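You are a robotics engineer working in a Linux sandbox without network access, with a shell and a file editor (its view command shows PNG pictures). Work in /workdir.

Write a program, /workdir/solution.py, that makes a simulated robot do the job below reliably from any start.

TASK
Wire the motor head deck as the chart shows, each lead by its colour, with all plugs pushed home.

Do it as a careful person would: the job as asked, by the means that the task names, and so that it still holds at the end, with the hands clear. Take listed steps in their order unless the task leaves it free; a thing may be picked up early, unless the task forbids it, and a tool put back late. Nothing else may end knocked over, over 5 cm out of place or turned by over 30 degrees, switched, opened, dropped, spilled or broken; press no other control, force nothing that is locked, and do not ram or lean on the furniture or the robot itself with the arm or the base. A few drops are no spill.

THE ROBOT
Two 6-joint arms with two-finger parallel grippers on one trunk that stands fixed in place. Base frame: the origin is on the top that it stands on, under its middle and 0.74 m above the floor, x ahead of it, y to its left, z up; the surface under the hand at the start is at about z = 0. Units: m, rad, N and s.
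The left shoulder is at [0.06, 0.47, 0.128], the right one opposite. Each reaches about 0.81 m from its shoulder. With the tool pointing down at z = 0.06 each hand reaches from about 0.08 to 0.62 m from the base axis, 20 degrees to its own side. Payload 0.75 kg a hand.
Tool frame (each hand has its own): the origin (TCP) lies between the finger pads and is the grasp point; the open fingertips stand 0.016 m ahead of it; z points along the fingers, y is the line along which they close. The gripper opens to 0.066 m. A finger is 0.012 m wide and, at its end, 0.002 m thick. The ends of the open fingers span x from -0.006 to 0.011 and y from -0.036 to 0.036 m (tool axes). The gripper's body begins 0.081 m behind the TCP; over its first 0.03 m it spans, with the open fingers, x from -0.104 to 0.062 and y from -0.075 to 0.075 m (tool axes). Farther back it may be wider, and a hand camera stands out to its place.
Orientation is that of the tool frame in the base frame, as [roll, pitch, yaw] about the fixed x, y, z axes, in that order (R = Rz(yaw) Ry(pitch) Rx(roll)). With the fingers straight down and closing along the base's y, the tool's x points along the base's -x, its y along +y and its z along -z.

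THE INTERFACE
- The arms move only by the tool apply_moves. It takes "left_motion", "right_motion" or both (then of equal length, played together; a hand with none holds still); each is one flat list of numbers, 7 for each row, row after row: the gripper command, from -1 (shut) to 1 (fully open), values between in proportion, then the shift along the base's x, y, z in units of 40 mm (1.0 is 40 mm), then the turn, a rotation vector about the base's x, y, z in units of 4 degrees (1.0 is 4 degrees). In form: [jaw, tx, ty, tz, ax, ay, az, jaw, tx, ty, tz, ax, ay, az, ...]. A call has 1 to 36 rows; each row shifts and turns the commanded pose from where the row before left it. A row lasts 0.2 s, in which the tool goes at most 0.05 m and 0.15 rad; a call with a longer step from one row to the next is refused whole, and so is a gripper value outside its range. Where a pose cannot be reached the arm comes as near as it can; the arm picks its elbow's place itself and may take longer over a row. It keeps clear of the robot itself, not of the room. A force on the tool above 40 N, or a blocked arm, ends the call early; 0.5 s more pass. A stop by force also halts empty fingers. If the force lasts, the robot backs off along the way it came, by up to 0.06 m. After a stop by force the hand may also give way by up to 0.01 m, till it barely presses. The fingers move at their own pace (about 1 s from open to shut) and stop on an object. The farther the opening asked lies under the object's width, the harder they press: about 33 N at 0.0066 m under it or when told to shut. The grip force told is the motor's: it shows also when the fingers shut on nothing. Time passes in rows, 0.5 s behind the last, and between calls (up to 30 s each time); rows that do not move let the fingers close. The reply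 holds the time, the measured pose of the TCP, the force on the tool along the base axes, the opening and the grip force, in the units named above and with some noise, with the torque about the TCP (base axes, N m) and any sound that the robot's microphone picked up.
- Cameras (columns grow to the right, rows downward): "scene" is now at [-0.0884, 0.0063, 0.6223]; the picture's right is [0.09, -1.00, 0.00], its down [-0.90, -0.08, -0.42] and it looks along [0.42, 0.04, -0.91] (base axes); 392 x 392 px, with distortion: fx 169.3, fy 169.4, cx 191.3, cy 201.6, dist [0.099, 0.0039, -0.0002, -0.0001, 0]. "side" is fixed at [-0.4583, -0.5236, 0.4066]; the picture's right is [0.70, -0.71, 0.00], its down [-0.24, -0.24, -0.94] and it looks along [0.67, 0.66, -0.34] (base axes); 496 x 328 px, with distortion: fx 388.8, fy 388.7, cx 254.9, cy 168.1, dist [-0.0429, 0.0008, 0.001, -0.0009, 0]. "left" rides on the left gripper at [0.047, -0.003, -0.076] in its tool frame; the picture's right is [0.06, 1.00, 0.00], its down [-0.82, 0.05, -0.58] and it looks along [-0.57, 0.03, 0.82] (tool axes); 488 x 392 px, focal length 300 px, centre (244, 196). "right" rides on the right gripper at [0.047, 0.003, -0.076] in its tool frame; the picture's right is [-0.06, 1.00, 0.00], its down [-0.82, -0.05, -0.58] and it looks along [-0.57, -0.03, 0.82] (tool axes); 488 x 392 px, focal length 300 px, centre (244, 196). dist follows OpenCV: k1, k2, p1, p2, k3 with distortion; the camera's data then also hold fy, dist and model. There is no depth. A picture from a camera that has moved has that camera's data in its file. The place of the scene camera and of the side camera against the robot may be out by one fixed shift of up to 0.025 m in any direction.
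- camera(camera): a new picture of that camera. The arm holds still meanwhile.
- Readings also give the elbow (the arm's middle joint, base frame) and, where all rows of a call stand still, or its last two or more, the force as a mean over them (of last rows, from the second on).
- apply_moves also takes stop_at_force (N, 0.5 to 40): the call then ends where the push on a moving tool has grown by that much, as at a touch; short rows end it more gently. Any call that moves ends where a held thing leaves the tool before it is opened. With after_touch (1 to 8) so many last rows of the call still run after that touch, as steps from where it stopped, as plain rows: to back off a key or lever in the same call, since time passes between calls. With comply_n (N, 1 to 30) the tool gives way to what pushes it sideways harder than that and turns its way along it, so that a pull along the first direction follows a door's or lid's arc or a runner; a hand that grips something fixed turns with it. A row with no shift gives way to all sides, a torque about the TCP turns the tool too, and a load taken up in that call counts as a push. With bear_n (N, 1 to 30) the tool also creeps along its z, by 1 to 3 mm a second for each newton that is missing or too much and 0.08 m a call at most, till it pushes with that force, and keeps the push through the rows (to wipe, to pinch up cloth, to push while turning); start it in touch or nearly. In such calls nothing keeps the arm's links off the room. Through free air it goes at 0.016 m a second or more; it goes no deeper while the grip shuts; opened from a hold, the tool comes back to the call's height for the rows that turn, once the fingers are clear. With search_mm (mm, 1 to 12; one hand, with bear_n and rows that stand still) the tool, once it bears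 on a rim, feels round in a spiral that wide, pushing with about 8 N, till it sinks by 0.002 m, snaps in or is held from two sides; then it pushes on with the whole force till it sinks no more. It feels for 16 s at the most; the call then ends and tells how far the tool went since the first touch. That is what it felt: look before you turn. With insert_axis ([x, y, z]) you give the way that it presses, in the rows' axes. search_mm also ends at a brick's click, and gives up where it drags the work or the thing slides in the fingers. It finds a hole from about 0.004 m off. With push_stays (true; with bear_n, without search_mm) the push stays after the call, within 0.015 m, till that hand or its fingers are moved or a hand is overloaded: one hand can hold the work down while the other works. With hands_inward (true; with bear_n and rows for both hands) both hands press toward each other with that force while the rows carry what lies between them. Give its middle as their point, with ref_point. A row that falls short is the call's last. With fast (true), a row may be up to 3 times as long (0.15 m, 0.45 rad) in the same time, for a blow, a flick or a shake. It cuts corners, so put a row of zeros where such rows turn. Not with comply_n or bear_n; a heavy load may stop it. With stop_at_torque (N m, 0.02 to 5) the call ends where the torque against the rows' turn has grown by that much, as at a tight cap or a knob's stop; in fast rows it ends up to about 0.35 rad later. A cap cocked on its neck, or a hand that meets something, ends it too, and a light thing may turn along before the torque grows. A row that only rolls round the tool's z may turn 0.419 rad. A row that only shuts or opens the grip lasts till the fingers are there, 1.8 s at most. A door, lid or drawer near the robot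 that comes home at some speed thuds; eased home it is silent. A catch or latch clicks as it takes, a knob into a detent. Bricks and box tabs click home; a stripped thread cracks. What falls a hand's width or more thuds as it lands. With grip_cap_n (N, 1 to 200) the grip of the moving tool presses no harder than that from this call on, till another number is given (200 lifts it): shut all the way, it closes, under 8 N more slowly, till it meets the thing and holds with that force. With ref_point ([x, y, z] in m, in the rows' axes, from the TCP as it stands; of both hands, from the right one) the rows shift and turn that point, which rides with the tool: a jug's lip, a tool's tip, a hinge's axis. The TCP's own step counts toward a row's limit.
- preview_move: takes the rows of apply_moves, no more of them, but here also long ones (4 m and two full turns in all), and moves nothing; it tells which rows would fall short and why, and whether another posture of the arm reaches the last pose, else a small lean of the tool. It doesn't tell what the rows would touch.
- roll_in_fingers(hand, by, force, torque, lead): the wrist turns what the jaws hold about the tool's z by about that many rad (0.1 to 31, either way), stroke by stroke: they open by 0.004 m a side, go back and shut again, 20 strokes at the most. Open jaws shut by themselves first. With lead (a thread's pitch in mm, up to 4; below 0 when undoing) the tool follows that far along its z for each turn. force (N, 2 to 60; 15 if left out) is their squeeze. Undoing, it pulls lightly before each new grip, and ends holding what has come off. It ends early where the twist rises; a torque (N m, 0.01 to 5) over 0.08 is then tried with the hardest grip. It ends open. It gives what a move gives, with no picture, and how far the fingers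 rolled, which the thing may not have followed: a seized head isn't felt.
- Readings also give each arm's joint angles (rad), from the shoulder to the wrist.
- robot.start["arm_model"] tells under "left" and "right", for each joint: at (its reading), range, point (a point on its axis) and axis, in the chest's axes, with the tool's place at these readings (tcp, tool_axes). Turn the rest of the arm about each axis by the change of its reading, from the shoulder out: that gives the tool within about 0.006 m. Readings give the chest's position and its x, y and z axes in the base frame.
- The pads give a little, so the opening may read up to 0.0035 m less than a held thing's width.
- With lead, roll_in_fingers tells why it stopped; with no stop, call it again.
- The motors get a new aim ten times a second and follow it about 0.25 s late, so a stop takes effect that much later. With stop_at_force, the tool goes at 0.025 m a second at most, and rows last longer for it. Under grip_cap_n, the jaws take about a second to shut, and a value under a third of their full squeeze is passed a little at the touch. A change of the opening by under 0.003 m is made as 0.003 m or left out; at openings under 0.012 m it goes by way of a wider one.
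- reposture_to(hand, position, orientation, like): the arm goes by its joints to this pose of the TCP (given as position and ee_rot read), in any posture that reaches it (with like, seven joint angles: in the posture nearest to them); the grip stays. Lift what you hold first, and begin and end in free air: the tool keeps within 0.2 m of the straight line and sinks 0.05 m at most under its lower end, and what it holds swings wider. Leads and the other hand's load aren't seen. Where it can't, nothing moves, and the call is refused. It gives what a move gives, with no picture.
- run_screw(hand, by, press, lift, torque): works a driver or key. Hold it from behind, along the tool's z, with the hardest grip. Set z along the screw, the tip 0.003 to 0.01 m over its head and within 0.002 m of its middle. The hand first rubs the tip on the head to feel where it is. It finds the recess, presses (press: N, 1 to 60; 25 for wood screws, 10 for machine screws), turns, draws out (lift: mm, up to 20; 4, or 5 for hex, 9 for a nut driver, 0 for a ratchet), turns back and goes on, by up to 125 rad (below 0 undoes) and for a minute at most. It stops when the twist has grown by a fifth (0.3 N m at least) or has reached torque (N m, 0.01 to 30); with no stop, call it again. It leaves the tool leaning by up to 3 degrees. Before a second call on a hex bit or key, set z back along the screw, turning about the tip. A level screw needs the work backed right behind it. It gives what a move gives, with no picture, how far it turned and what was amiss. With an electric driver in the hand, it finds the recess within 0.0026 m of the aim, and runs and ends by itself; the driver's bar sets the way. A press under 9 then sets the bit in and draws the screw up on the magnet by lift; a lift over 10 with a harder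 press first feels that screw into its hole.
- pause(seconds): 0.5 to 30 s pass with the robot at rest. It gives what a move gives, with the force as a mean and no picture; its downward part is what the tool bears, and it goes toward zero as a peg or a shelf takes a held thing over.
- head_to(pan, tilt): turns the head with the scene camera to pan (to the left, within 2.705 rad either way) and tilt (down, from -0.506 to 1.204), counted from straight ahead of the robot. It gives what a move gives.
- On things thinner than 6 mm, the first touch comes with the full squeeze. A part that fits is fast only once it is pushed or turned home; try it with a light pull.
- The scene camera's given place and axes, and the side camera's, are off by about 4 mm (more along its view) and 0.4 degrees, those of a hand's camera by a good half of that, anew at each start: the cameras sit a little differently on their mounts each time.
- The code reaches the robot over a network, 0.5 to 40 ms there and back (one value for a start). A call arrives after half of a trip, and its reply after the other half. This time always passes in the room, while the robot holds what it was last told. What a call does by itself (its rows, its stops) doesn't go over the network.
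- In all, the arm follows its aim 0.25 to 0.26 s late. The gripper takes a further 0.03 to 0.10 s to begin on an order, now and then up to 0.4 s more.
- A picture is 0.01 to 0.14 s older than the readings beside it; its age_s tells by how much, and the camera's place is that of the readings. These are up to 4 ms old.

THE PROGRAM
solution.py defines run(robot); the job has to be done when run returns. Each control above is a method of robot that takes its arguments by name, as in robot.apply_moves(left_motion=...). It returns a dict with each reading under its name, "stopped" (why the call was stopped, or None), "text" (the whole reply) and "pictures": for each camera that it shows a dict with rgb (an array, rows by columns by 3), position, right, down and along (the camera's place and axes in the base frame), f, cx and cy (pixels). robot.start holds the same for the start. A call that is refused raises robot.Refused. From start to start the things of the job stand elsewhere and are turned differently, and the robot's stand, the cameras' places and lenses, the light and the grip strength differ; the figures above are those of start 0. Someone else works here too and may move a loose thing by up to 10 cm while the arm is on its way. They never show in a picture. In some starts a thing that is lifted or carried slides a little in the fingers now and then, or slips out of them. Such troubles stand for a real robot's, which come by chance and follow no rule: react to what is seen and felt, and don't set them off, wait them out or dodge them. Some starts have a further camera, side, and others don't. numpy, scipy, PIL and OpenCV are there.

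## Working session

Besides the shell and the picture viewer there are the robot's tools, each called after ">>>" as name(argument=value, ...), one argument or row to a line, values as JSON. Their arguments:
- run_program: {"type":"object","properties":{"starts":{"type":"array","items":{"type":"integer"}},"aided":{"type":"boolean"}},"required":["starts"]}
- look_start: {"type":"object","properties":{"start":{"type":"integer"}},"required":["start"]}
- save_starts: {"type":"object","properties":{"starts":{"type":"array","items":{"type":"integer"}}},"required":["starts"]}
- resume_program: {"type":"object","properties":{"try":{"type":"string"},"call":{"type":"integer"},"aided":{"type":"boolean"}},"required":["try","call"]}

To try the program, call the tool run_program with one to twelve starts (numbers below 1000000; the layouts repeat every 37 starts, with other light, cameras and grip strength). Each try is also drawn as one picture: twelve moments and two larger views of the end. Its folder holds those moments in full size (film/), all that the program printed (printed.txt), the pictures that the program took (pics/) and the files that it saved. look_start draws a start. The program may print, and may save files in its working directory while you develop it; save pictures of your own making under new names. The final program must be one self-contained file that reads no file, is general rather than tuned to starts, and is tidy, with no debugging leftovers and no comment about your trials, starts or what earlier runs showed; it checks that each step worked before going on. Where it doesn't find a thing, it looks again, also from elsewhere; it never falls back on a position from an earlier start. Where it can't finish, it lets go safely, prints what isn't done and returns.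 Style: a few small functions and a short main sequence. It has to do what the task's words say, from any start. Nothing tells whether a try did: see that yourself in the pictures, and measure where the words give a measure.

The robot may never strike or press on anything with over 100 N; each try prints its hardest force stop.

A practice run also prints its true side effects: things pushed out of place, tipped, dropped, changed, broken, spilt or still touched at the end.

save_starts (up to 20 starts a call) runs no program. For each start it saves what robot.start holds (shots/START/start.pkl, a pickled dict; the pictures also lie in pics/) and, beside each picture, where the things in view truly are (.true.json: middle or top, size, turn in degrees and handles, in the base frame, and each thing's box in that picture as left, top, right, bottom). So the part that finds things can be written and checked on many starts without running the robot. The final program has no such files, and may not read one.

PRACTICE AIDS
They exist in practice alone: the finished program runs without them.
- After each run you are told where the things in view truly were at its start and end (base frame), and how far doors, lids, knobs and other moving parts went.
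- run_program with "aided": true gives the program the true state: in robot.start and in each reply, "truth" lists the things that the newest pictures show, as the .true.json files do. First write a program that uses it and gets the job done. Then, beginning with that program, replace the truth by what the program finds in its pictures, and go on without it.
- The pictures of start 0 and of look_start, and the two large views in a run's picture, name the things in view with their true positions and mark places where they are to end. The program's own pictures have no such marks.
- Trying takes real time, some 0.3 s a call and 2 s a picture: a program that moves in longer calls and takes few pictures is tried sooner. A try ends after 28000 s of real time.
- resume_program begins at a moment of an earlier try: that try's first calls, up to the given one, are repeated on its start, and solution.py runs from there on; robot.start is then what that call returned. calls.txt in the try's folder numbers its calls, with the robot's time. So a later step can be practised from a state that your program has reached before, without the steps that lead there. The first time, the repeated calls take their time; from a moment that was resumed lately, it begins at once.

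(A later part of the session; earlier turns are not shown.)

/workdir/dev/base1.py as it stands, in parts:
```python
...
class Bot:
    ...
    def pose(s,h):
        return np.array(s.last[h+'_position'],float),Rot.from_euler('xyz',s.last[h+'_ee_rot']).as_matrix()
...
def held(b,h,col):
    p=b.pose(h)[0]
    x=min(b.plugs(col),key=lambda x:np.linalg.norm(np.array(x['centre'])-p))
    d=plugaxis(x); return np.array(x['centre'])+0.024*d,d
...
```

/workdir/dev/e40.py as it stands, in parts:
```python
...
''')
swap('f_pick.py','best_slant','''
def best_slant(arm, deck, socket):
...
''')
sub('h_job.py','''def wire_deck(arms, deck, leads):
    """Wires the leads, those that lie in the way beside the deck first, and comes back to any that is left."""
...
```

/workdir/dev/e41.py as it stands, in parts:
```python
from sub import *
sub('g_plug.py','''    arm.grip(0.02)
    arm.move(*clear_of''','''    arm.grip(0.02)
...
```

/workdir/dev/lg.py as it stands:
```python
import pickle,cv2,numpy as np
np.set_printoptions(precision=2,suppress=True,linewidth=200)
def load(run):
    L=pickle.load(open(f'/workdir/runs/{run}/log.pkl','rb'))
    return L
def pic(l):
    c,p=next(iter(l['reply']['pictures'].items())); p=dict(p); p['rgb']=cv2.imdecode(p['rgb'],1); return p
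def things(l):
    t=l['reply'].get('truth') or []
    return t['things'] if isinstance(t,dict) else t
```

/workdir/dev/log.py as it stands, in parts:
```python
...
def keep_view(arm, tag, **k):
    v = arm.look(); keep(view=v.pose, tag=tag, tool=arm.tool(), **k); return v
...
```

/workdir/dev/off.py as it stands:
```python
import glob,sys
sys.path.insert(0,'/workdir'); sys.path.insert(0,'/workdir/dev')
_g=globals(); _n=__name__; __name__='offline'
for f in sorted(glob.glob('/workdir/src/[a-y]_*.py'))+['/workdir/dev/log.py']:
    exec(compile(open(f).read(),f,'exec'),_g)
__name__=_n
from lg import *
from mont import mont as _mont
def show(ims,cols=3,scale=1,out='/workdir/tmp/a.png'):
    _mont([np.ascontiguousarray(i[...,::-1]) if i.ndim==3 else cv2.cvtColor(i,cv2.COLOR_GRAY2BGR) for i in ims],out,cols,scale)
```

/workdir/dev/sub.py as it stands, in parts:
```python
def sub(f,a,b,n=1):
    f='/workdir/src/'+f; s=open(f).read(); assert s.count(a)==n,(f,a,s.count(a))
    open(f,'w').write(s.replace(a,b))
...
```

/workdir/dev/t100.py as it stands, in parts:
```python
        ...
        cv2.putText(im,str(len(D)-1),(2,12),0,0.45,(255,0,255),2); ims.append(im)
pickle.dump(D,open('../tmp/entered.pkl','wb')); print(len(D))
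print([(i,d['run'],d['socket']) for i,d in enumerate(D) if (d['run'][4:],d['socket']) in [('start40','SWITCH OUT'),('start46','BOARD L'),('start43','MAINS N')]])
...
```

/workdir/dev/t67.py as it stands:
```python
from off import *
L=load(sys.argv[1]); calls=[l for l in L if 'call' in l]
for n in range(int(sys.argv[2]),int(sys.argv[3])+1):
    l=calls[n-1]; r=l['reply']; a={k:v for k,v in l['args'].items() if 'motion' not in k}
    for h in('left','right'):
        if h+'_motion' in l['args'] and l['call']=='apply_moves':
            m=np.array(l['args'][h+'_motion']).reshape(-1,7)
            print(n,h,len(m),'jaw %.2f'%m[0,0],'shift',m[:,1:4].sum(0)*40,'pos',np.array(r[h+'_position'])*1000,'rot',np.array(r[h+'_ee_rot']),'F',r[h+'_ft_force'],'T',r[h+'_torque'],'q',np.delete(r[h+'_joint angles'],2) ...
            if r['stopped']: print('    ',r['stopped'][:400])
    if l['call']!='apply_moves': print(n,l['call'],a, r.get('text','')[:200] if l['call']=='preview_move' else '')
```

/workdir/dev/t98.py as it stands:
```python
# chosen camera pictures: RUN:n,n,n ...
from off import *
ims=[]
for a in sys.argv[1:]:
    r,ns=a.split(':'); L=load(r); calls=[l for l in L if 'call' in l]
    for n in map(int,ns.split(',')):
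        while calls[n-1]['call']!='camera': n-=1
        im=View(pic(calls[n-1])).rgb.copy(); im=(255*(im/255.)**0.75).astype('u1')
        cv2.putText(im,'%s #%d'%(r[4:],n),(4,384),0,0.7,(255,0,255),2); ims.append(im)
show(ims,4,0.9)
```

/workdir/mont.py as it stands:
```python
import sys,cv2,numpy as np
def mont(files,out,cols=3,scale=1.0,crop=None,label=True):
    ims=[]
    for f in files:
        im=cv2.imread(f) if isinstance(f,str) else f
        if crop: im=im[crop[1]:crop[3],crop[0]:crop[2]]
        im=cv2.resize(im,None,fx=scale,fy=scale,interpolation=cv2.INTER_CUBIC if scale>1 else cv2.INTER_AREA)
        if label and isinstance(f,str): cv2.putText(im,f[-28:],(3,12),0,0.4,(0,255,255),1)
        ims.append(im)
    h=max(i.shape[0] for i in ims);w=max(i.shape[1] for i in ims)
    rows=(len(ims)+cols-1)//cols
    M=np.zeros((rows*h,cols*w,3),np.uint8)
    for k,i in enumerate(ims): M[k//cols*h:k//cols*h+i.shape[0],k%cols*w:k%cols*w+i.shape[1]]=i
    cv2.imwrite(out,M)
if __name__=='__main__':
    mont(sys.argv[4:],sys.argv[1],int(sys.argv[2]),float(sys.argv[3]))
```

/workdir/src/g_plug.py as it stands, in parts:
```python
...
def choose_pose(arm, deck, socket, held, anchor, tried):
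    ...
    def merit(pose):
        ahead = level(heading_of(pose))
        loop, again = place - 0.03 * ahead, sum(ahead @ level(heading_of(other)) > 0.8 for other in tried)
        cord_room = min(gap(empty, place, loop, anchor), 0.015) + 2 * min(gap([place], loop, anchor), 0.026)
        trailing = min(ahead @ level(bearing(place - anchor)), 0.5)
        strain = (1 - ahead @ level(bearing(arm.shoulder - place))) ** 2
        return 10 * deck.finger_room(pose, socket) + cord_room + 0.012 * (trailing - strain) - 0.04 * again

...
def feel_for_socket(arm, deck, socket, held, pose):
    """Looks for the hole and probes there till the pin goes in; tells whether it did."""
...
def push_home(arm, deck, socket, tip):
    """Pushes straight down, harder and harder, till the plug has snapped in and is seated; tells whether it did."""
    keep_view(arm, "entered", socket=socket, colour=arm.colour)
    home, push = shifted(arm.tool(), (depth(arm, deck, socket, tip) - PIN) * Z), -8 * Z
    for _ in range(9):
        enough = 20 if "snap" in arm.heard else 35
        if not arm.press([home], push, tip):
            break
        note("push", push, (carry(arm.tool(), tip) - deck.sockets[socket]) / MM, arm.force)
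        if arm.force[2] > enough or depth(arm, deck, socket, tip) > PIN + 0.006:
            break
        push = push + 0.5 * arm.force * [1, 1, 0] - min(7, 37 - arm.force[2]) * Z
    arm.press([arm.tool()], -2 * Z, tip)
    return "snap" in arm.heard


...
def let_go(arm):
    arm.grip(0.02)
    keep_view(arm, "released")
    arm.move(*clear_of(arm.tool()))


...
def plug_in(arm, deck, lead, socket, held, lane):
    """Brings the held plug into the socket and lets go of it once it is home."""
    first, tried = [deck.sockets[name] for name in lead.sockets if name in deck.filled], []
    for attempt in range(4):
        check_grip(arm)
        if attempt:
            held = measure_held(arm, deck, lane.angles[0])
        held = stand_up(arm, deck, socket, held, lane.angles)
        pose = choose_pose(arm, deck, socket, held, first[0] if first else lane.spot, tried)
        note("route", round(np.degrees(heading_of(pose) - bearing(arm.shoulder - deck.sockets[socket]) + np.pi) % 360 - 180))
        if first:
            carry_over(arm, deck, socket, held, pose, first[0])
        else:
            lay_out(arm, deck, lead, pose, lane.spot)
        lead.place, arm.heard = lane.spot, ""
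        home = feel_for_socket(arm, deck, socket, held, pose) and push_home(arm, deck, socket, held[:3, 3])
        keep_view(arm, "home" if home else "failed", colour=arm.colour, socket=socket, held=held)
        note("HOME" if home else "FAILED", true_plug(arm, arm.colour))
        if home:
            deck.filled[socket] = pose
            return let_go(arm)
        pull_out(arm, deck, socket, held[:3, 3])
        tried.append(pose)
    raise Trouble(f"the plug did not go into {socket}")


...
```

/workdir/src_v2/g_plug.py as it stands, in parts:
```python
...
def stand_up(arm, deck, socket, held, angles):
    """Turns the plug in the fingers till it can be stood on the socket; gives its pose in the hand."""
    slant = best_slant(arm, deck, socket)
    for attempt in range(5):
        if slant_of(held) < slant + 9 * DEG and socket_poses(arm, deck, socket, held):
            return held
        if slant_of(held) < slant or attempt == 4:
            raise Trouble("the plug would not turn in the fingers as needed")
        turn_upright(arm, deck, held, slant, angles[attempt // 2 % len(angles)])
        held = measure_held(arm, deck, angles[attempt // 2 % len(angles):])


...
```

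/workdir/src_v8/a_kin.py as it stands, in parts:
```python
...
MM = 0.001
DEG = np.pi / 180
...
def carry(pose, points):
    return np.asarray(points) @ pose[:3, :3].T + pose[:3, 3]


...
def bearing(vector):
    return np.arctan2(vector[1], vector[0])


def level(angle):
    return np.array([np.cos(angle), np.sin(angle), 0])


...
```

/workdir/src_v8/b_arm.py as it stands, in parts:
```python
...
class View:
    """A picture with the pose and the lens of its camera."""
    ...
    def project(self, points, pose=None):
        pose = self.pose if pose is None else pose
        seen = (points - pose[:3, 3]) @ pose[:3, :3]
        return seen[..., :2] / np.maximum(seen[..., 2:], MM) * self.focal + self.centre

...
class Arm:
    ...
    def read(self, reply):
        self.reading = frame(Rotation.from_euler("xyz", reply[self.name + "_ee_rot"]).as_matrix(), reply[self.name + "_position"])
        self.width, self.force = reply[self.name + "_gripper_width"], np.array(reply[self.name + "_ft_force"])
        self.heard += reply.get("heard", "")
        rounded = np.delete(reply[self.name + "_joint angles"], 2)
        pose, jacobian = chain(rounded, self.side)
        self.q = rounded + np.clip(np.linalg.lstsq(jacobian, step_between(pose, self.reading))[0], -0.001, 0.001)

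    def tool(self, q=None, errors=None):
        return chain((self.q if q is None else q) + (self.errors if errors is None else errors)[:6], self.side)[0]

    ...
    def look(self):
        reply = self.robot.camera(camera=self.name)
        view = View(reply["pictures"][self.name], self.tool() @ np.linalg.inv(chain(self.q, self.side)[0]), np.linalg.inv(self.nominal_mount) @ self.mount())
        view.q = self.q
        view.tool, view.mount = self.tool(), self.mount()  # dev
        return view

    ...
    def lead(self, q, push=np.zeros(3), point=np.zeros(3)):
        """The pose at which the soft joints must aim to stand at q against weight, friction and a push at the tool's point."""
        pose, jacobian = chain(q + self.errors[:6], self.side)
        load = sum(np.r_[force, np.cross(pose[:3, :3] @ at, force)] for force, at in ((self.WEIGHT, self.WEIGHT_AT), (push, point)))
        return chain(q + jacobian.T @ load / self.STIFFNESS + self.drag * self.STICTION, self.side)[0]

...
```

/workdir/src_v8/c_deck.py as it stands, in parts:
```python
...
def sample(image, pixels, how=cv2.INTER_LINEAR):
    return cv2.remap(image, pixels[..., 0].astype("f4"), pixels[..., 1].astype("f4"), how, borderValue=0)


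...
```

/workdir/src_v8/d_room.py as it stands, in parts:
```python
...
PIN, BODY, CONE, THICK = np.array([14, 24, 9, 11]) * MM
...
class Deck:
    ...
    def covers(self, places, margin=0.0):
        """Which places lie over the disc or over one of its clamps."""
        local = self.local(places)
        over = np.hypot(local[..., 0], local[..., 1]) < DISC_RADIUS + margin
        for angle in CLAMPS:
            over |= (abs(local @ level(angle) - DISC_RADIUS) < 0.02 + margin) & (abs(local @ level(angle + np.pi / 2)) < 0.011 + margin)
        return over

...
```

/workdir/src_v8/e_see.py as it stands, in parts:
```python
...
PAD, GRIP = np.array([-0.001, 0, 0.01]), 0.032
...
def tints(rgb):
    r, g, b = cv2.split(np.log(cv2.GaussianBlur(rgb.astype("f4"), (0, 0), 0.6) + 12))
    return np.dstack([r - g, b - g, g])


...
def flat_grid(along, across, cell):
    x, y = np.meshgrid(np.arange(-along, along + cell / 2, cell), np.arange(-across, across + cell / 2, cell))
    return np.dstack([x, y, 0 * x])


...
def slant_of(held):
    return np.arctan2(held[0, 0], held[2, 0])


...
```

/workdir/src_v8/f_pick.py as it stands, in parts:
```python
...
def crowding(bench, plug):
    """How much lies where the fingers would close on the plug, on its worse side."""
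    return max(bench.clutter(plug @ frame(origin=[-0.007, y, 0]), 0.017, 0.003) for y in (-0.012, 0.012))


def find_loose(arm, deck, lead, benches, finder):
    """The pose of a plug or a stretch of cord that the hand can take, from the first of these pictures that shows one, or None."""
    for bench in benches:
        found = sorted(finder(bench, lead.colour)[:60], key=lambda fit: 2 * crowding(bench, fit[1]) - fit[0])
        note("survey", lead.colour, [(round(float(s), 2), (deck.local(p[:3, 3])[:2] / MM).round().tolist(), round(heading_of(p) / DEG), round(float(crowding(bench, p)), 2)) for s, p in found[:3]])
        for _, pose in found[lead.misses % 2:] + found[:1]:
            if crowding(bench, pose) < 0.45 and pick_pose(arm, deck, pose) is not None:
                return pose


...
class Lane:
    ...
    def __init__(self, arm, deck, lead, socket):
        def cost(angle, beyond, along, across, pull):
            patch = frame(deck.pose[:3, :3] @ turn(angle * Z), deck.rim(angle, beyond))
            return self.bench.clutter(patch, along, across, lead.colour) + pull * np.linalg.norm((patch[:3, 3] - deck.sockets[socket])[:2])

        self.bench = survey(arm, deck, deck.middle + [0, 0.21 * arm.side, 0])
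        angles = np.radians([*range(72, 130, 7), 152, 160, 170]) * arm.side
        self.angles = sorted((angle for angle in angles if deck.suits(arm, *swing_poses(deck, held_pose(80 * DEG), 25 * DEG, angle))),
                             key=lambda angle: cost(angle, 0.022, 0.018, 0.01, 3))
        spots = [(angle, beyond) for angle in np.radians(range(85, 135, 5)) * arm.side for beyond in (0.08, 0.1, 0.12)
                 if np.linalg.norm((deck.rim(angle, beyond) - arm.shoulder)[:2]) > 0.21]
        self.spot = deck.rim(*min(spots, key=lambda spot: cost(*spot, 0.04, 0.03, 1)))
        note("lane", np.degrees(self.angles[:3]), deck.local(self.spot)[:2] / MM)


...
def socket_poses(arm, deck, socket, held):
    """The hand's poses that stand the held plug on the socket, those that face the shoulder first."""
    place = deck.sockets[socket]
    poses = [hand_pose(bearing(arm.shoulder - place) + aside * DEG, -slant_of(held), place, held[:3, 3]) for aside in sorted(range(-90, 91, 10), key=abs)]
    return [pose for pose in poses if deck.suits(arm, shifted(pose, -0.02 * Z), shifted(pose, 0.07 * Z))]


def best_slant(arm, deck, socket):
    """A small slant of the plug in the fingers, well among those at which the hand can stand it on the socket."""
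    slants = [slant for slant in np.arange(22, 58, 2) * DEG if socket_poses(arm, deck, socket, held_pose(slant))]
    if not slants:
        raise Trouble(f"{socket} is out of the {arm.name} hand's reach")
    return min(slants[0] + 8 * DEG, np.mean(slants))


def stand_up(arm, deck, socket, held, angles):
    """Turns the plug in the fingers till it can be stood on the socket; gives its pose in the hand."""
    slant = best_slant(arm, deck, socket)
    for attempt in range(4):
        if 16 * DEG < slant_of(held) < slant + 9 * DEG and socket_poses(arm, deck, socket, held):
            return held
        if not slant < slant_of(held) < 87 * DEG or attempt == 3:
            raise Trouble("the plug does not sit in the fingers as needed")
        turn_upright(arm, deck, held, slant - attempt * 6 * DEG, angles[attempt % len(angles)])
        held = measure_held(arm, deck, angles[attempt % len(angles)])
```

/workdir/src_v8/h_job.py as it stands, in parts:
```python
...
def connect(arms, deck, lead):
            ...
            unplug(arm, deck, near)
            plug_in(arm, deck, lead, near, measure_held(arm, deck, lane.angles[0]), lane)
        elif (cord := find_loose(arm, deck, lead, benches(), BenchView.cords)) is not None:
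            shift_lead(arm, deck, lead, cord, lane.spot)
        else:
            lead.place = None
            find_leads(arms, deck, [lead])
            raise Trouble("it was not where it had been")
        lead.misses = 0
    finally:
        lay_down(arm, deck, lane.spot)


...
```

View /workdir/tmp/a.png

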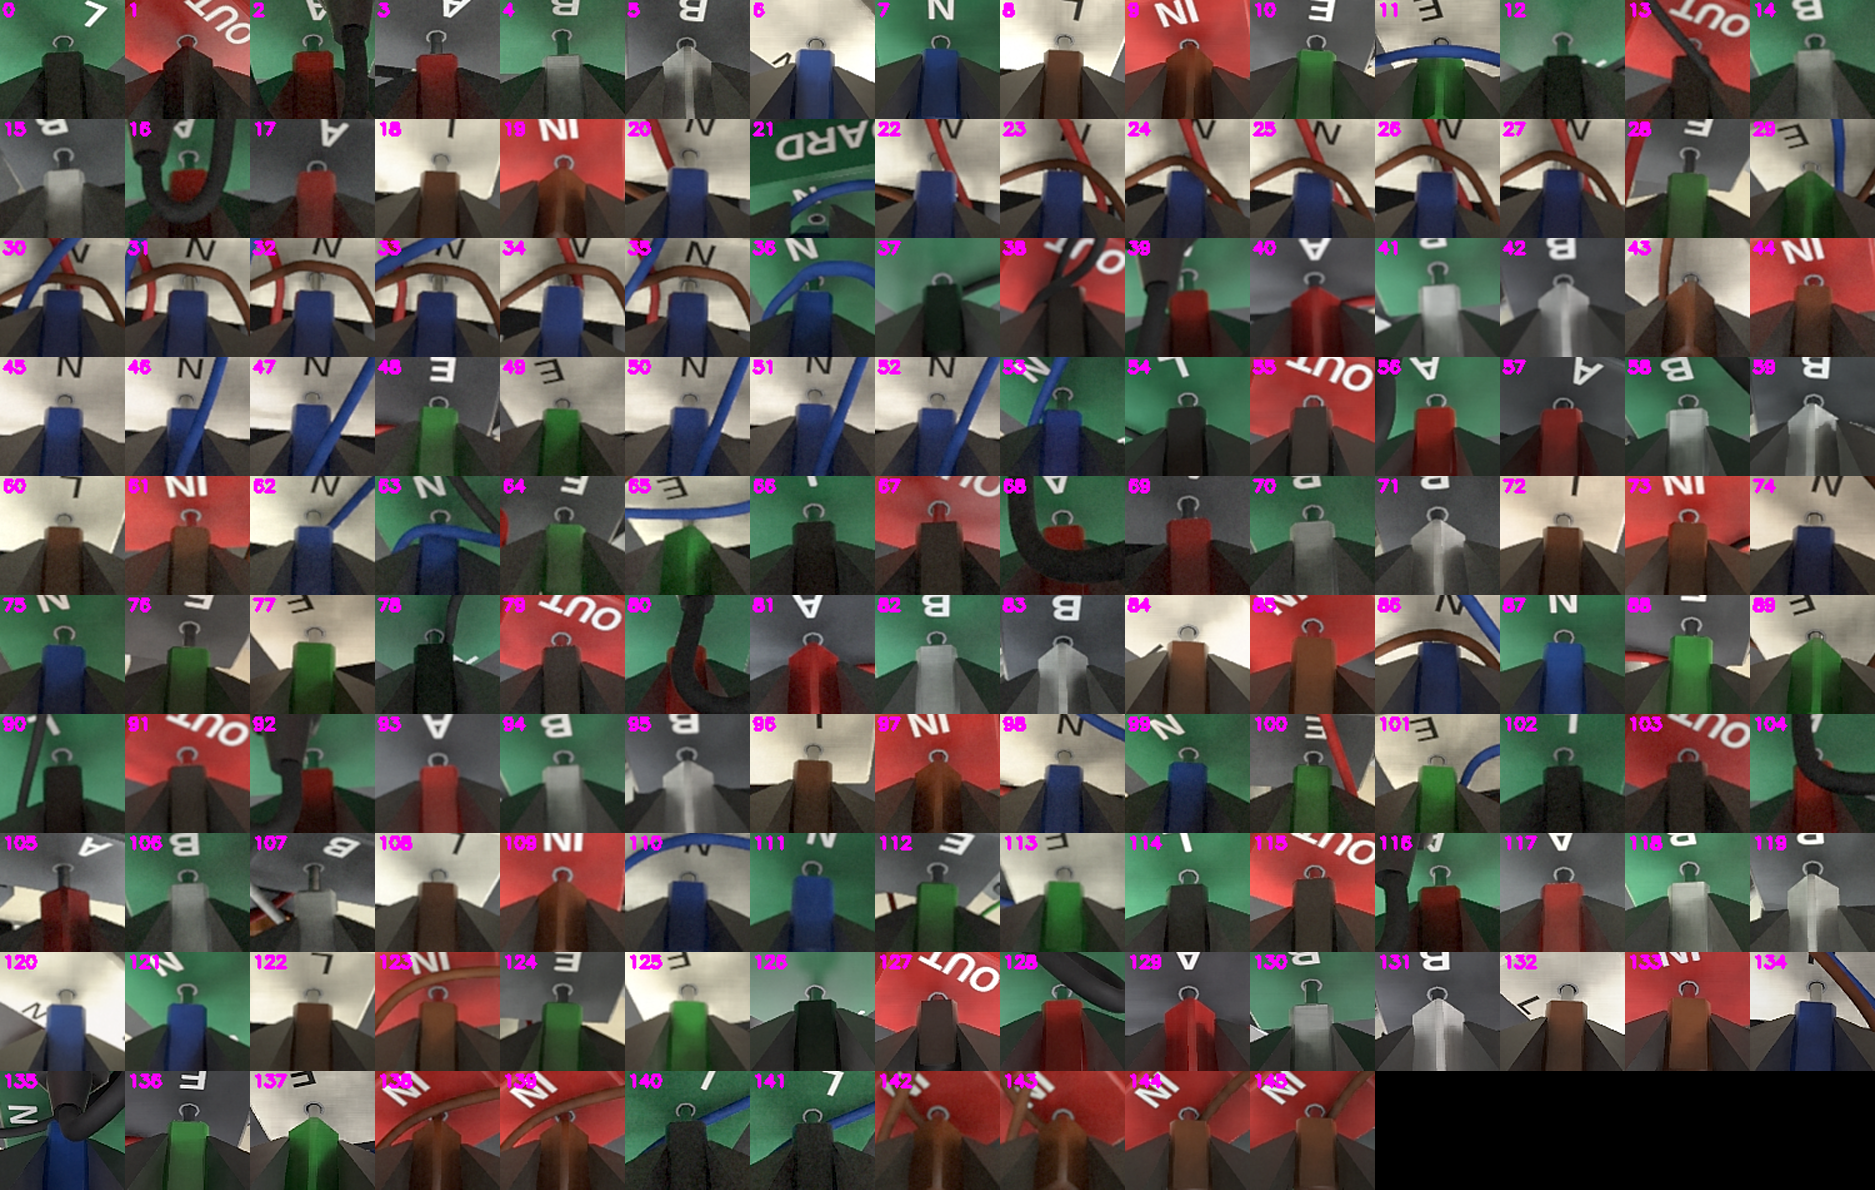

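```bash
cd /workdir/dev && cat > t101.py <<'EOF'
from off import *
D=pickle.load(open('../tmp/entered.pkl','rb'))
def cord_at_foot(view, tool, held, dbg=None):
    """Whether a cord of the held plug's own colour runs up to its foot in this picture."""
    foot = carry(tool @ held, -PIN * X)
    middle, scale = view.project(foot), view.focal * MM / np.linalg.norm(foot - view.pose[:3, 3])
    angles = np.arange(-100, 101, 4) * DEG
    arcs = middle + scale * np.array([8.5, 9.5, 10.5])[:, None, None] * np.c_[np.sin(angles), -np.cos(angles)]
    seen = tints(view.rgb) * np.array([1, 1, W], "f4")
    round_it, face = sample(seen, arcs), sample(seen, middle + scale * flat_grid(3, 2, 1)[..., :2] + [0, 2 * scale])
    top, own = (np.linalg.norm(round_it - np.median(part, axis=(0, 1)), axis=2) for part in (round_it, face))
    like = (own < top) & (arcs[..., 1] < view.project(carry(tool, [0.006, 0, 0.016]))[1])
    if dbg is not None: dbg+=[arcs,like,middle]
    return np.convolve(like.mean(0), np.ones(6) / 6).max()
W=float(sys.argv[1]); R=[]
for i,d in enumerate(D):
    v=View.__new__(View); v.rgb,v.pose,v.focal,v.centre=d['rgb'],d['pose'],d['focal'],d['centre']; dbg=[]
    s=cord_at_foot(v,d['tool'],d['held'],dbg); arcs,like,m=dbg
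    im=(255*(v.rgb/255.)**0.7).astype('u1'); im=cv2.resize(cv2.copyMakeBorder(im,60,0,0,0,0),None,fx=2,fy=2,interpolation=cv2.INTER_CUBIC)
    for p,l in zip(arcs.reshape(-1,2),like.ravel()): cv2.circle(im,(int(p[0]*2+1),int((p[1]+60)*2+1)),1 if l else 0,(255,255,0) if l else (0,255,255),-1)
    u,w=(m*2).astype(int); im=im[w+120-90:w+120+70,u-85:u+85].copy(); cv2.putText(im,'%d %.2f'%(i,s),(2,155),0,0.6,(255,0,255),2); R.append((s,i,im))
R.sort(key=lambda r:-r[0]); print([(i,round(s,2)) for s,i,_ in R if s>0]); print({i:round(s,2) for s,i,_ in R if i in (38,62,78,138,139,142,143,144,145)})
show([r[2] for r in R[:44]],11,1)
EOF
python3 t101.py 0.35
```

```text
[(30, np.float64(1.0)), (36, np.float64(1.0)), (80, np.float64(1.0)), (50, np.float64(0.94)), (53, np.float64(0.94)), (123, np.float64(0.94)), (63, np.float64(0.94)), (21, np.float64(0.89)), (47, np.float64(0.89)), (51, np.float64(0.89)), (52, np.float64(0.89)), (138, np.float64(0.89)), (43, np.float64(0.83)), (46, np.float64(0.83)), (139, np.float64(0.83)), (141, np.float64(0.83)), (143, np.float64(0.83)), (144, np.float64(0.83)), (38, np.float64(0.78)), (78, np.float64(0.78)), (107, np.float64(0.78)), (142, np.float64(0.78)), (145, np.float64(0.78)), (37, np.float64(0.72)), (62, np.float64(0.72)), (13, np.float64(0.72)), (140, np.float64(0.72)), (85, np.float64(0.67)), (90, np.float64(0.67)), (5, np.float64(0.67)), (126, np.float64(0.67)), (41, np.float64(0.61)), (118, np.float64(0.56)), (4, np.float64(0.5)), (130, np.float64(0.5)), (66, np.float64(0.44)), (19, np.float64(0.44)), (73, np.float64(0.44)), (133, np.float64(0.44)), (70, np.float64(0.39)), (40, np.float64(0.39)), (67, np.float64(0.39)), (109, np.float64(0.39)), (14, np.float64(0.33)), (61, np.float64(0.33)), (91, np.float64(0.33)), (115, np.float64(0.33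)), (9, np.float64(0.28)), (102, np.float64(0.28)), (44, np.float64(0.22)), (97, np.float64(0.22)), (103, np.float64(0.22)), (12, np.float64(0.17)), (15, np.float64(0.17)), (71, np.float64(0.17)), (0, np.float64(0.11)), (83, np.float64(0.11)), (132, np.float64(0.11)), (7, np.float64(0.06)), (72, np.float64(0.06)), (84, np.float64(0.06)), (108, np.float64(0.06)), (119, np.float64(0.06))]
{138: np.float64(0.89), 139: np.float64(0.83), 143: np.float64(0.83), 144: np.float64(0.83), 38: np.float64(0.78), 78: np.float64(0.78), 142: np.float64(0.78), 145: np.float64(0.78), 62: np.float64(0.72)}
```

View /workdir/tmp/a.png

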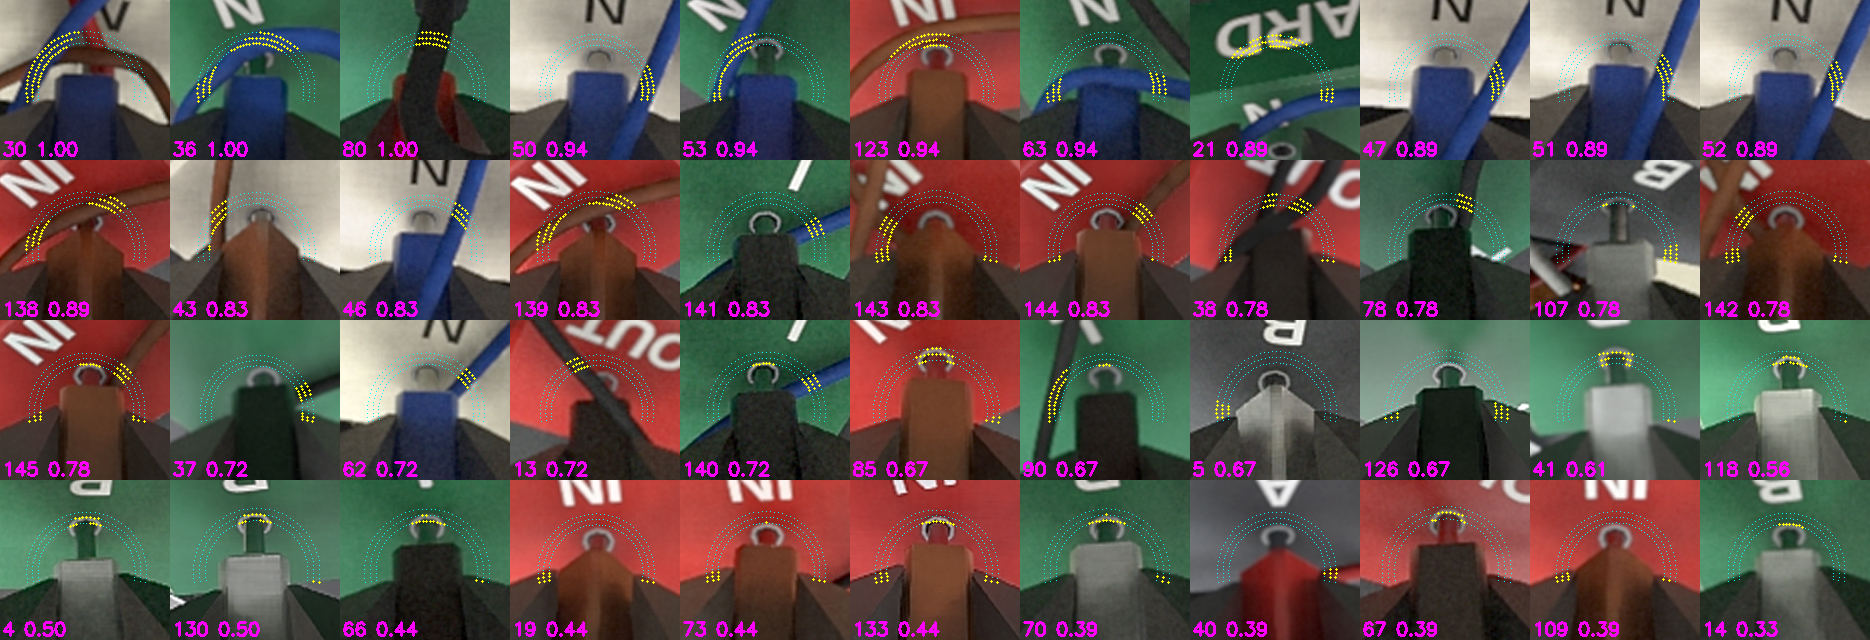

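```bash
cd /workdir/dev && awk '{n=substr($2,2)+0; if(n>=314&&n<=350) print}' ../runs/043_start39/notes.txt | cut -c1-200; python3 t67.py 043_start39 337 343 | cut -c1-260; python3 t98.py 043_start39:314,335,340,347; awk '{n=substr($2,2)+0; if(n>=886&&n<=905) print}' ../runs/043_start40/notes.txt | cut -c1-200; grep -B14 FAILED ../runs/043_start49/notes.txt | cut -c1-200
```

```text
 426.7 #314 lane [-72. -79. -86.] [  19.87 -227.13]
 426.7 #314 ===== red MOTOR A misses 0
 426.7 #314 survey red [(0.77, [24.0, -275.0], 64, 0.02)]
 432.9 #318 red hover 0.94 [-2.25 -3.9 ] -116 crowd 0.0
 442.0 #322 red hover 0.94 [-0.84 -0.59] -116 crowd 0.0
 446.8 #328 down [ 0.25 -0.75  2.79] lean 30
 448.2 #329 width 9.9
 458.2 #334 swing -72 [-1.55 -0.5  -3.13] [ 3.5  0.4 -0.6]
 461.6 #339 held 6.0 slant 31 slid [-3.03 -0.3   0.88] true slant 31 dz -1.8
 461.6 #339 route -50
 461.6 #339 beyond []
 469.1 #341    ! stopped in row 1 (right hand): the force on the tool passed its limit at 40 N (the readings are from after the []
 476.3 #345 TROUBLE the right arm was stopped on its way
 480.4 #347 lane [-72. -79. -86.] [  19.87 -227.13]
 480.4 #347 ===== red MOTOR A misses 1
 480.4 #347 survey red [(0.93, [12.0, -193.0], -99, 0.0)]
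337 camera {'camera': 'right'} 
338 right 2 jaw -1.00 shift [ 31.39 -11.56   1.56] pos [ 397.1 -175.9   71.6] rot [3.13 0.   1.98] F [-8.4, 2.0, -4.8] T [-0.61, -0.19, 0.43] q [ 0.72  0.38  1.57 -0.01  1.18  1.89] {}
339 camera {'camera': 'right'} 
340 right 30 jaw -1.00 shift [-39.48 234.92  87.74] pos [411.7   6.1 122.9] rot [-3.05  0.5  -2.97] F [-4.3, -32.1, -23.1] T [0.18, -1.5, 1.5] q [ 1.08  0.72  0.91 -0.47  1.3   1.02] {}
341 right 36 jaw -1.00 shift [-54.78  40.06  -0.64] pos [422.8  -4.  118.4] rot [-3.02  0.49 -2.98] F [-0.4, -6.0, -4.9] T [0.04, -0.41, 0.47] q [ 1.06  0.73  0.9  -0.47  1.31  1.  ] {}
     stopped in row 1 (right hand): the force on the tool passed its limit at 40 N (the readings are from after the stop); the commanded pose is now the measured one
342 right 1 jaw -1.00 shift [-14.9   10.68   6.79] pos [414.3   1.1 115.5] rot [-3.02  0.49 -2.97] F [2.5, -4.9, -6.1] T [0.02, -0.45, 0.6] q [ 1.08  0.73  0.91 -0.48  1.31  1.01] {}
343 right 18 jaw -1.00 shift [ -52.42 -212.89  -98.95] pos [ 343.8 -193.8   42.2] rot [ 3.13 -0.24 -1.43] F [0.9, 0.1, 1.8] T [-0.06, 0.0, 0.08] q [ 0.86  0.38  1.71 -0.19  1.23 -0.77] {}
1206.0 #886 lane [79. 86. 93.] [ 19.87 227.13]
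1206.0 #886 ===== green MAINS E misses 0
1206.0 #886 survey green [(0.9, [23.0, 247.0], 120, 0.0)]
1208.9 #890 green hover 0.9 [-0.07  1.12] 120 crowd 0.0
1213.5 #896 down [-0.51  1.13 -1.13] lean 30
1214.8 #897 width 12.399999999999999
1221.8 #900    ! stopped in row 2 (left hand): the held thing left the tool; the commanded pose is now the measured one []
1225.1 #903 TROUBLE the left arm was stopped on its way
1228.7 #905 lane [79. 86. 93.] [ 19.87 227.13]
1228.7 #905 ===== green MAINS E misses 1
1228.7 #905 survey green [(0.93, [28.0, 166.0], -165, 0.0)]
 103.5 #74 width 9.9
 114.7 #81 swing -114 [-0.11 -0.15  0.65] [-1.2  0.6 -0.9]
 118.0 #86 held 6.1 slant 29 slid [-1.08 -0.45 -0.65] true slant 29 dz -0.5
 118.0 #86 route 70
 142.7 #94 over BOARD L 0.96 [-0.6 -0.6] (array([ 258., -106.,   74.]), 43.0, 4)
 152.8 #100 probe NO  [-0.27  0.59  4.03] [-0.25  0.52  4.05] [ 2.15 -2.85 15.5 ] (array([ 259., -107.,   64.]), 42.0, 5)
 156.4 #105 probe NO  [-0.92 -0.18  4.03] [-0.93 -0.13  4.03] [ 0.56  0.18 14.1 ] (array([ 258., -107.,   64.]), 42.0, 5)
 160.2 #110 probe NO  [1.09 0.42 4.21] [0.96 0.48 4.13] [ 3.21 -0.44 15.4 ] (array([ 258., -107.,   64.]), 42.0, 6)
 163.8 #115 probe NO  [0.19 0.61 4.02] [0.21 0.66 3.84] [ 1.49 -0.12 10.8 ] (array([ 260., -108.,   64.]), 42.0, 5)
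 167.4 #120 probe NO  [0.26 0.43 3.91] [0.08 0.39 4.03] [ 0.2   0.22 14.9 ] (array([ 260., -106.,   64.]), 42.0, 6)
 171.0 #125 probe NO  [-0.5  -0.09  3.85] [-0.5  -0.21  3.79] [ 0.41 -0.9  14.8 ] (array([ 257., -108.,   64.]), 42.0, 6)
 176.0 #132 probe NO  [-1.12  1.02  0.74] [-1.15  1.48 -0.67] [ 0.59  2.02 10.2 ] [-1.05  1.02 -2.6 ] [0.68 1.67 8.4 ] [-1.1   0.89 -2.49] [ 0.77  1.32 12.6 ] (array([ 257., -104.,   58.]), 42.0, 6)
 179.7 #137 probe NO  [-0.27  2.17  4.  ] [-0.36  2.12  3.91] [ 2.13 -1.22 12.7 ] (array([ 262., -108.,   64.]), 42.0, 4)
 183.5 #142 probe NO  [-0.45  0.24  3.78] [-0.67  0.2   3.9 ] [-0.21 -1.15 10.5 ] (array([ 259., -107.,   64.]), 42.0, 4)
 183.5 #143 FAILED (array([ 259., -107.,   64.]), 42.0, 4)
```

View /workdir/tmp/a.png

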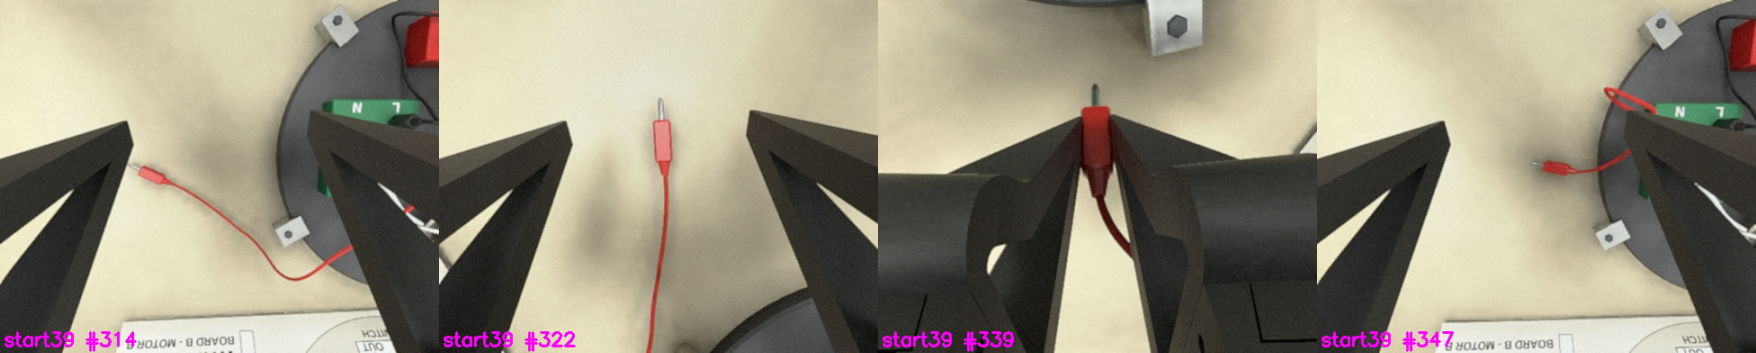

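```bash
cd /workdir/dev && cat > e42.py <<'EOF'
from sub import *
sub('g_plug.py','trailing = min(ahead @ level(bearing(place - anchor)), 0.5)','trailing = min(ahead @ level(bearing(place - anchor)), 0.5) * deck.covers(anchor)')
sub('f_pick.py','return min(slants[0] + 8 * DEG, np.mean(slants))','return min(slants[0] + 12 * DEG, np.mean(slants))')
sub('f_pick.py','''        if 16 * DEG < slant_of(held) < slant + 9 * DEG and socket_poses(arm, deck, socket, held):
            return held
        if not slant < slant_of(held) < 87 * DEG or attempt == 3:
''','''        firm = np.linalg.norm(held[:3, 3] - PAD) < GRIP + 0.0055
        if firm and 16 * DEG < slant_of(held) < slant + 8 * DEG and socket_poses(arm, deck, socket, held):
            return held
        if not slant < slant_of(held) < 87 * DEG or attempt == 3:
''')
sub('f_pick.py','if crowding(bench, pose) < 0.45 and','if crowding(bench, pose) < 0.45 + 0.1 * lead.misses and')
sub('f_pick.py','for beyond in (0.08, 0.1, 0.12)\n','for beyond in np.array([0.08, 0.1, 0.12]) + 0.015 * min(lead.misses, 3)\n')
sub('h_job.py','''        lead.misses = 0
''','''        lead.misses = lead.misses + 1 if plug is None else 0
''')
s=open('/workdir/src/e_see.py').read()
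s+='''

def cord_at_foot(view, tool, held):
    """Whether a cord of the held plug's colour runs up to its foot, where pushing the plug home would pinch it."""
    foot, seen, angles = carry(tool @ held, -PIN * X), tints(view.rgb) * np.array([1, 1, 0.35], "f4"), np.arange(-84, 85, 4) * DEG
    middle, scale = view.project(foot), view.focal / np.linalg.norm(foot - view.pose[:3, 3])
    arcs = middle + scale * np.multiply.outer([0.0085, 0.0095, 0.0105], np.c_[np.sin(angles), -np.cos(angles)])
    around, face = sample(seen, arcs), sample(seen, middle + scale * (flat_grid(3 * MM, 2 * MM, MM) + 2 * MM * Y)[..., :2])
    unlike_block, unlike_plug = (np.linalg.norm(around - np.median(part, axis=(0, 1)), axis=2) for part in (around, face))
    cord = (unlike_plug < unlike_block) & (arcs[..., 1] < view.project(carry(tool, [0.006, 0, 0.018]))[1])
    return cv2.erode(cord.astype("u1"), np.ones((1, 4)), borderValue=0).any(1).all()
'''
open('/workdir/src/e_see.py','w').write(s)
sub('g_plug.py','''    keep_view(arm, "entered", socket=socket, colour=arm.colour)
''','')
sub('g_plug.py','''    keep_view(arm, "released")
''','')
sub('g_plug.py','for attempt in range(4):\n        check_grip','for attempt in range(5):\n        check_grip')
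sub('g_plug.py','''        home = feel_for_socket(arm, deck, socket, held, pose) and push_home(arm, deck, socket, held[:3, 3])
        keep_view(arm, "home" if home else "failed", colour=arm.colour, socket=socket, held=held)
''','''        ready = feel_for_socket(arm, deck, socket, held, pose) and not (attempt < 3 and cord_at_foot(arm.look(), arm.tool(), held))
        keep_view(arm, "entered", socket=socket, colour=arm.colour, ready=ready)
        home = ready and push_home(arm, deck, socket, held[:3, 3])
        keep_view(arm, "home" if home else "failed", colour=arm.colour, socket=socket, held=held)
''')
EOF
python3 e42.py; cat > t102.py <<'EOF'
from off import *
D=pickle.load(open('../tmp/entered.pkl','rb')); hit=[]
for i,d in enumerate(D):
    v=View.__new__(View); v.rgb,v.pose,v.focal,v.centre=d['rgb'],d['pose'],d['focal'],d['centre']
    if cord_at_foot(v,d['tool'],d['held']): hit.append(i)
print(hit)
EOF
python3 t102.py; sed -n '/^def stand_up/,$p' ../src/f_pick.py; python3 t94.py '043_*' | grep -v anchor | paste - - | cut -c1-150
```

```text
[13, 21, 30, 36, 37, 38, 43, 46, 47, 51, 52, 53, 62, 78, 80, 90, 123, 138, 139, 140, 141, 142, 143, 144, 145]
def stand_up(arm, deck, socket, held, angles):
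    """Turns the plug in the fingers till it can be stood on the socket; gives its pose in the hand."""
    slant = best_slant(arm, deck, socket)
    for attempt in range(4):
        firm = np.linalg.norm(held[:3, 3] - PAD) < GRIP + 0.0055
        if firm and 16 * DEG < slant_of(held) < slant + 8 * DEG and socket_poses(arm, deck, socket, held):
            return held
        if not slant < slant_of(held) < 87 * DEG or attempt == 3:
            raise Trouble("the plug does not sit in the fingers as needed")
        turn_upright(arm, deck, held, slant - attempt * 6 * DEG, angles[attempt % len(angles)])
        held = measure_held(arm, deck, angles[attempt % len(angles)])
('BOARD A', False) 10	   aside  [-60, -60, -60, -60, -60, -60, -60, -60, -60, -59]
('BOARD B', False) 10	   aside  [-60, -60, -60, -60, -60, -60, -60, -60, -60, -60]
('BOARD L', False) 11	   aside  [-80, -70, -70, -70, -60, -40, 70, 70, 70, 80, 80]
('BOARD N', True) 12	   aside  [-20, -20, 30, 40, 40, 50, 50, 50, 50, 70, 70, 70]
('MAINS E', True) 10	   aside  [40, 40, 40, 40, 50, 50, 50, 50, 50, 50]
('MAINS L', False) 10	   aside  [-70, -70, -60, 60, 60, 60, 60, 60, 70, 70]
('MAINS N', False) 27	   aside  [-70, -70, 60, 69, 70, 70, 70, 70, 70, 70, 70, 70, 70, 70, 70, 70, 70, 70, 70, 70, 70, 70, 70, 70, 70, 70, 80]
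('MOTOR A', True) 10	   aside  [-70, -60, -60, -60, -60, -50, -50, -40, -31, -30]
('MOTOR B', True) 10	   aside  [-70, -61, -60, -60, -60, -60, -60, -60, -50, -30]
('MOTOR E', False) 10	   aside  [60, 60, 60, 60, 60, 60, 60, 60, 60, 60]
('SWITCH IN', True) 10	   aside  [40, 60, 60, 60, 60, 60, 60, 60, 60, 60]
('SWITCH OUT', True) 10	   aside  [-50, -40, -40, -40, -40, -40, -40, -40, -40, -30]
```

```bash
cd /workdir; ls; cat build.sh; wc -l src/*; ls dev | head -200 | tr '\n' ' '; ls runs | tail -20
```

```text
__pycache__
build.sh
dev
mont.py
pics
runs
shots
solution.py
src
src_v1
src_v2
src_v3
src_v4
src_v5
src_v6
src_v7
src_v8
start0
tmp
#!/bin/bash
# build.sh extra files...: core modules + extras -> solution.py
cd /workdir; cat src/[a-y]_*.py "$@" > solution.py; python3 -m py_compile solution.py
   93 src/a_kin.py
  155 src/b_arm.py
  159 src/c_deck.py
   69 src/d_cal.py
   86 src/d_room.py
  170 src/e_see.py
   51 src/e_t_chart.py
  209 src/f_pick.py
  208 src/g_plug.py
  103 src/h_job.py
 1303 total
ba0.py ba1.py base0.py base1.py base2.py data.py deck0.py e1.py e2.py e3.py e4.py e40.py e41.py e42.py e5.py e6.py e7.py e8.py e9.py f1.py f2.py f3.py f4.py f5.py f6.py f7.py f8.py fit1.py jl.py kin0.py lay.py lg.py log.py mk_held.py mk_over.py mk_set.py mkresume.py off.py opt.py ov.py state.py sub.py t1.py t10.py t100.py t101.py t102.py t11.py t12.py t13.py t14.py t15.py t16.py t17.py t18.py t19.py t2.py t20.py t21.py t22.py t23.py t24.py t25.py t26.py t27.py t28.py t29.py t3.py t30.py t31.py t4.py t40.py t41.py t42.py t43.py t44.py t45.py t46.py t47.py t5.py t50.py t51.py t52.py t53.py t54.py t55.py t56.py t57.py t58.py t59.py t6.py t60.py t61.py t62.py t63.py t64.py t65.py t66.py t67.py t68.py t69.py t7.py t70.py t71.py t72.py t73.py t74.py t75.py t76.py t77.py t8.py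 t80.py t81.py t82.py t83.py t84.py t85.py t86.py t87.py t88.py t89.py t9.py t90.py t91.py t92.py t93.py t94.py t95.py t96.py t97.py t98.py t99.py t_track.py x1.py x2.py x3.py x4.py x5.py 038_start47
038_start48
038_start50
038_start51
038_start55
038_start6
039_start1
040_start50
041_start55
042_start6
043_start37
043_start39
043_start40
043_start43
043_start44
043_start46
043_start49
043_start53
043_start87
043_start92
```

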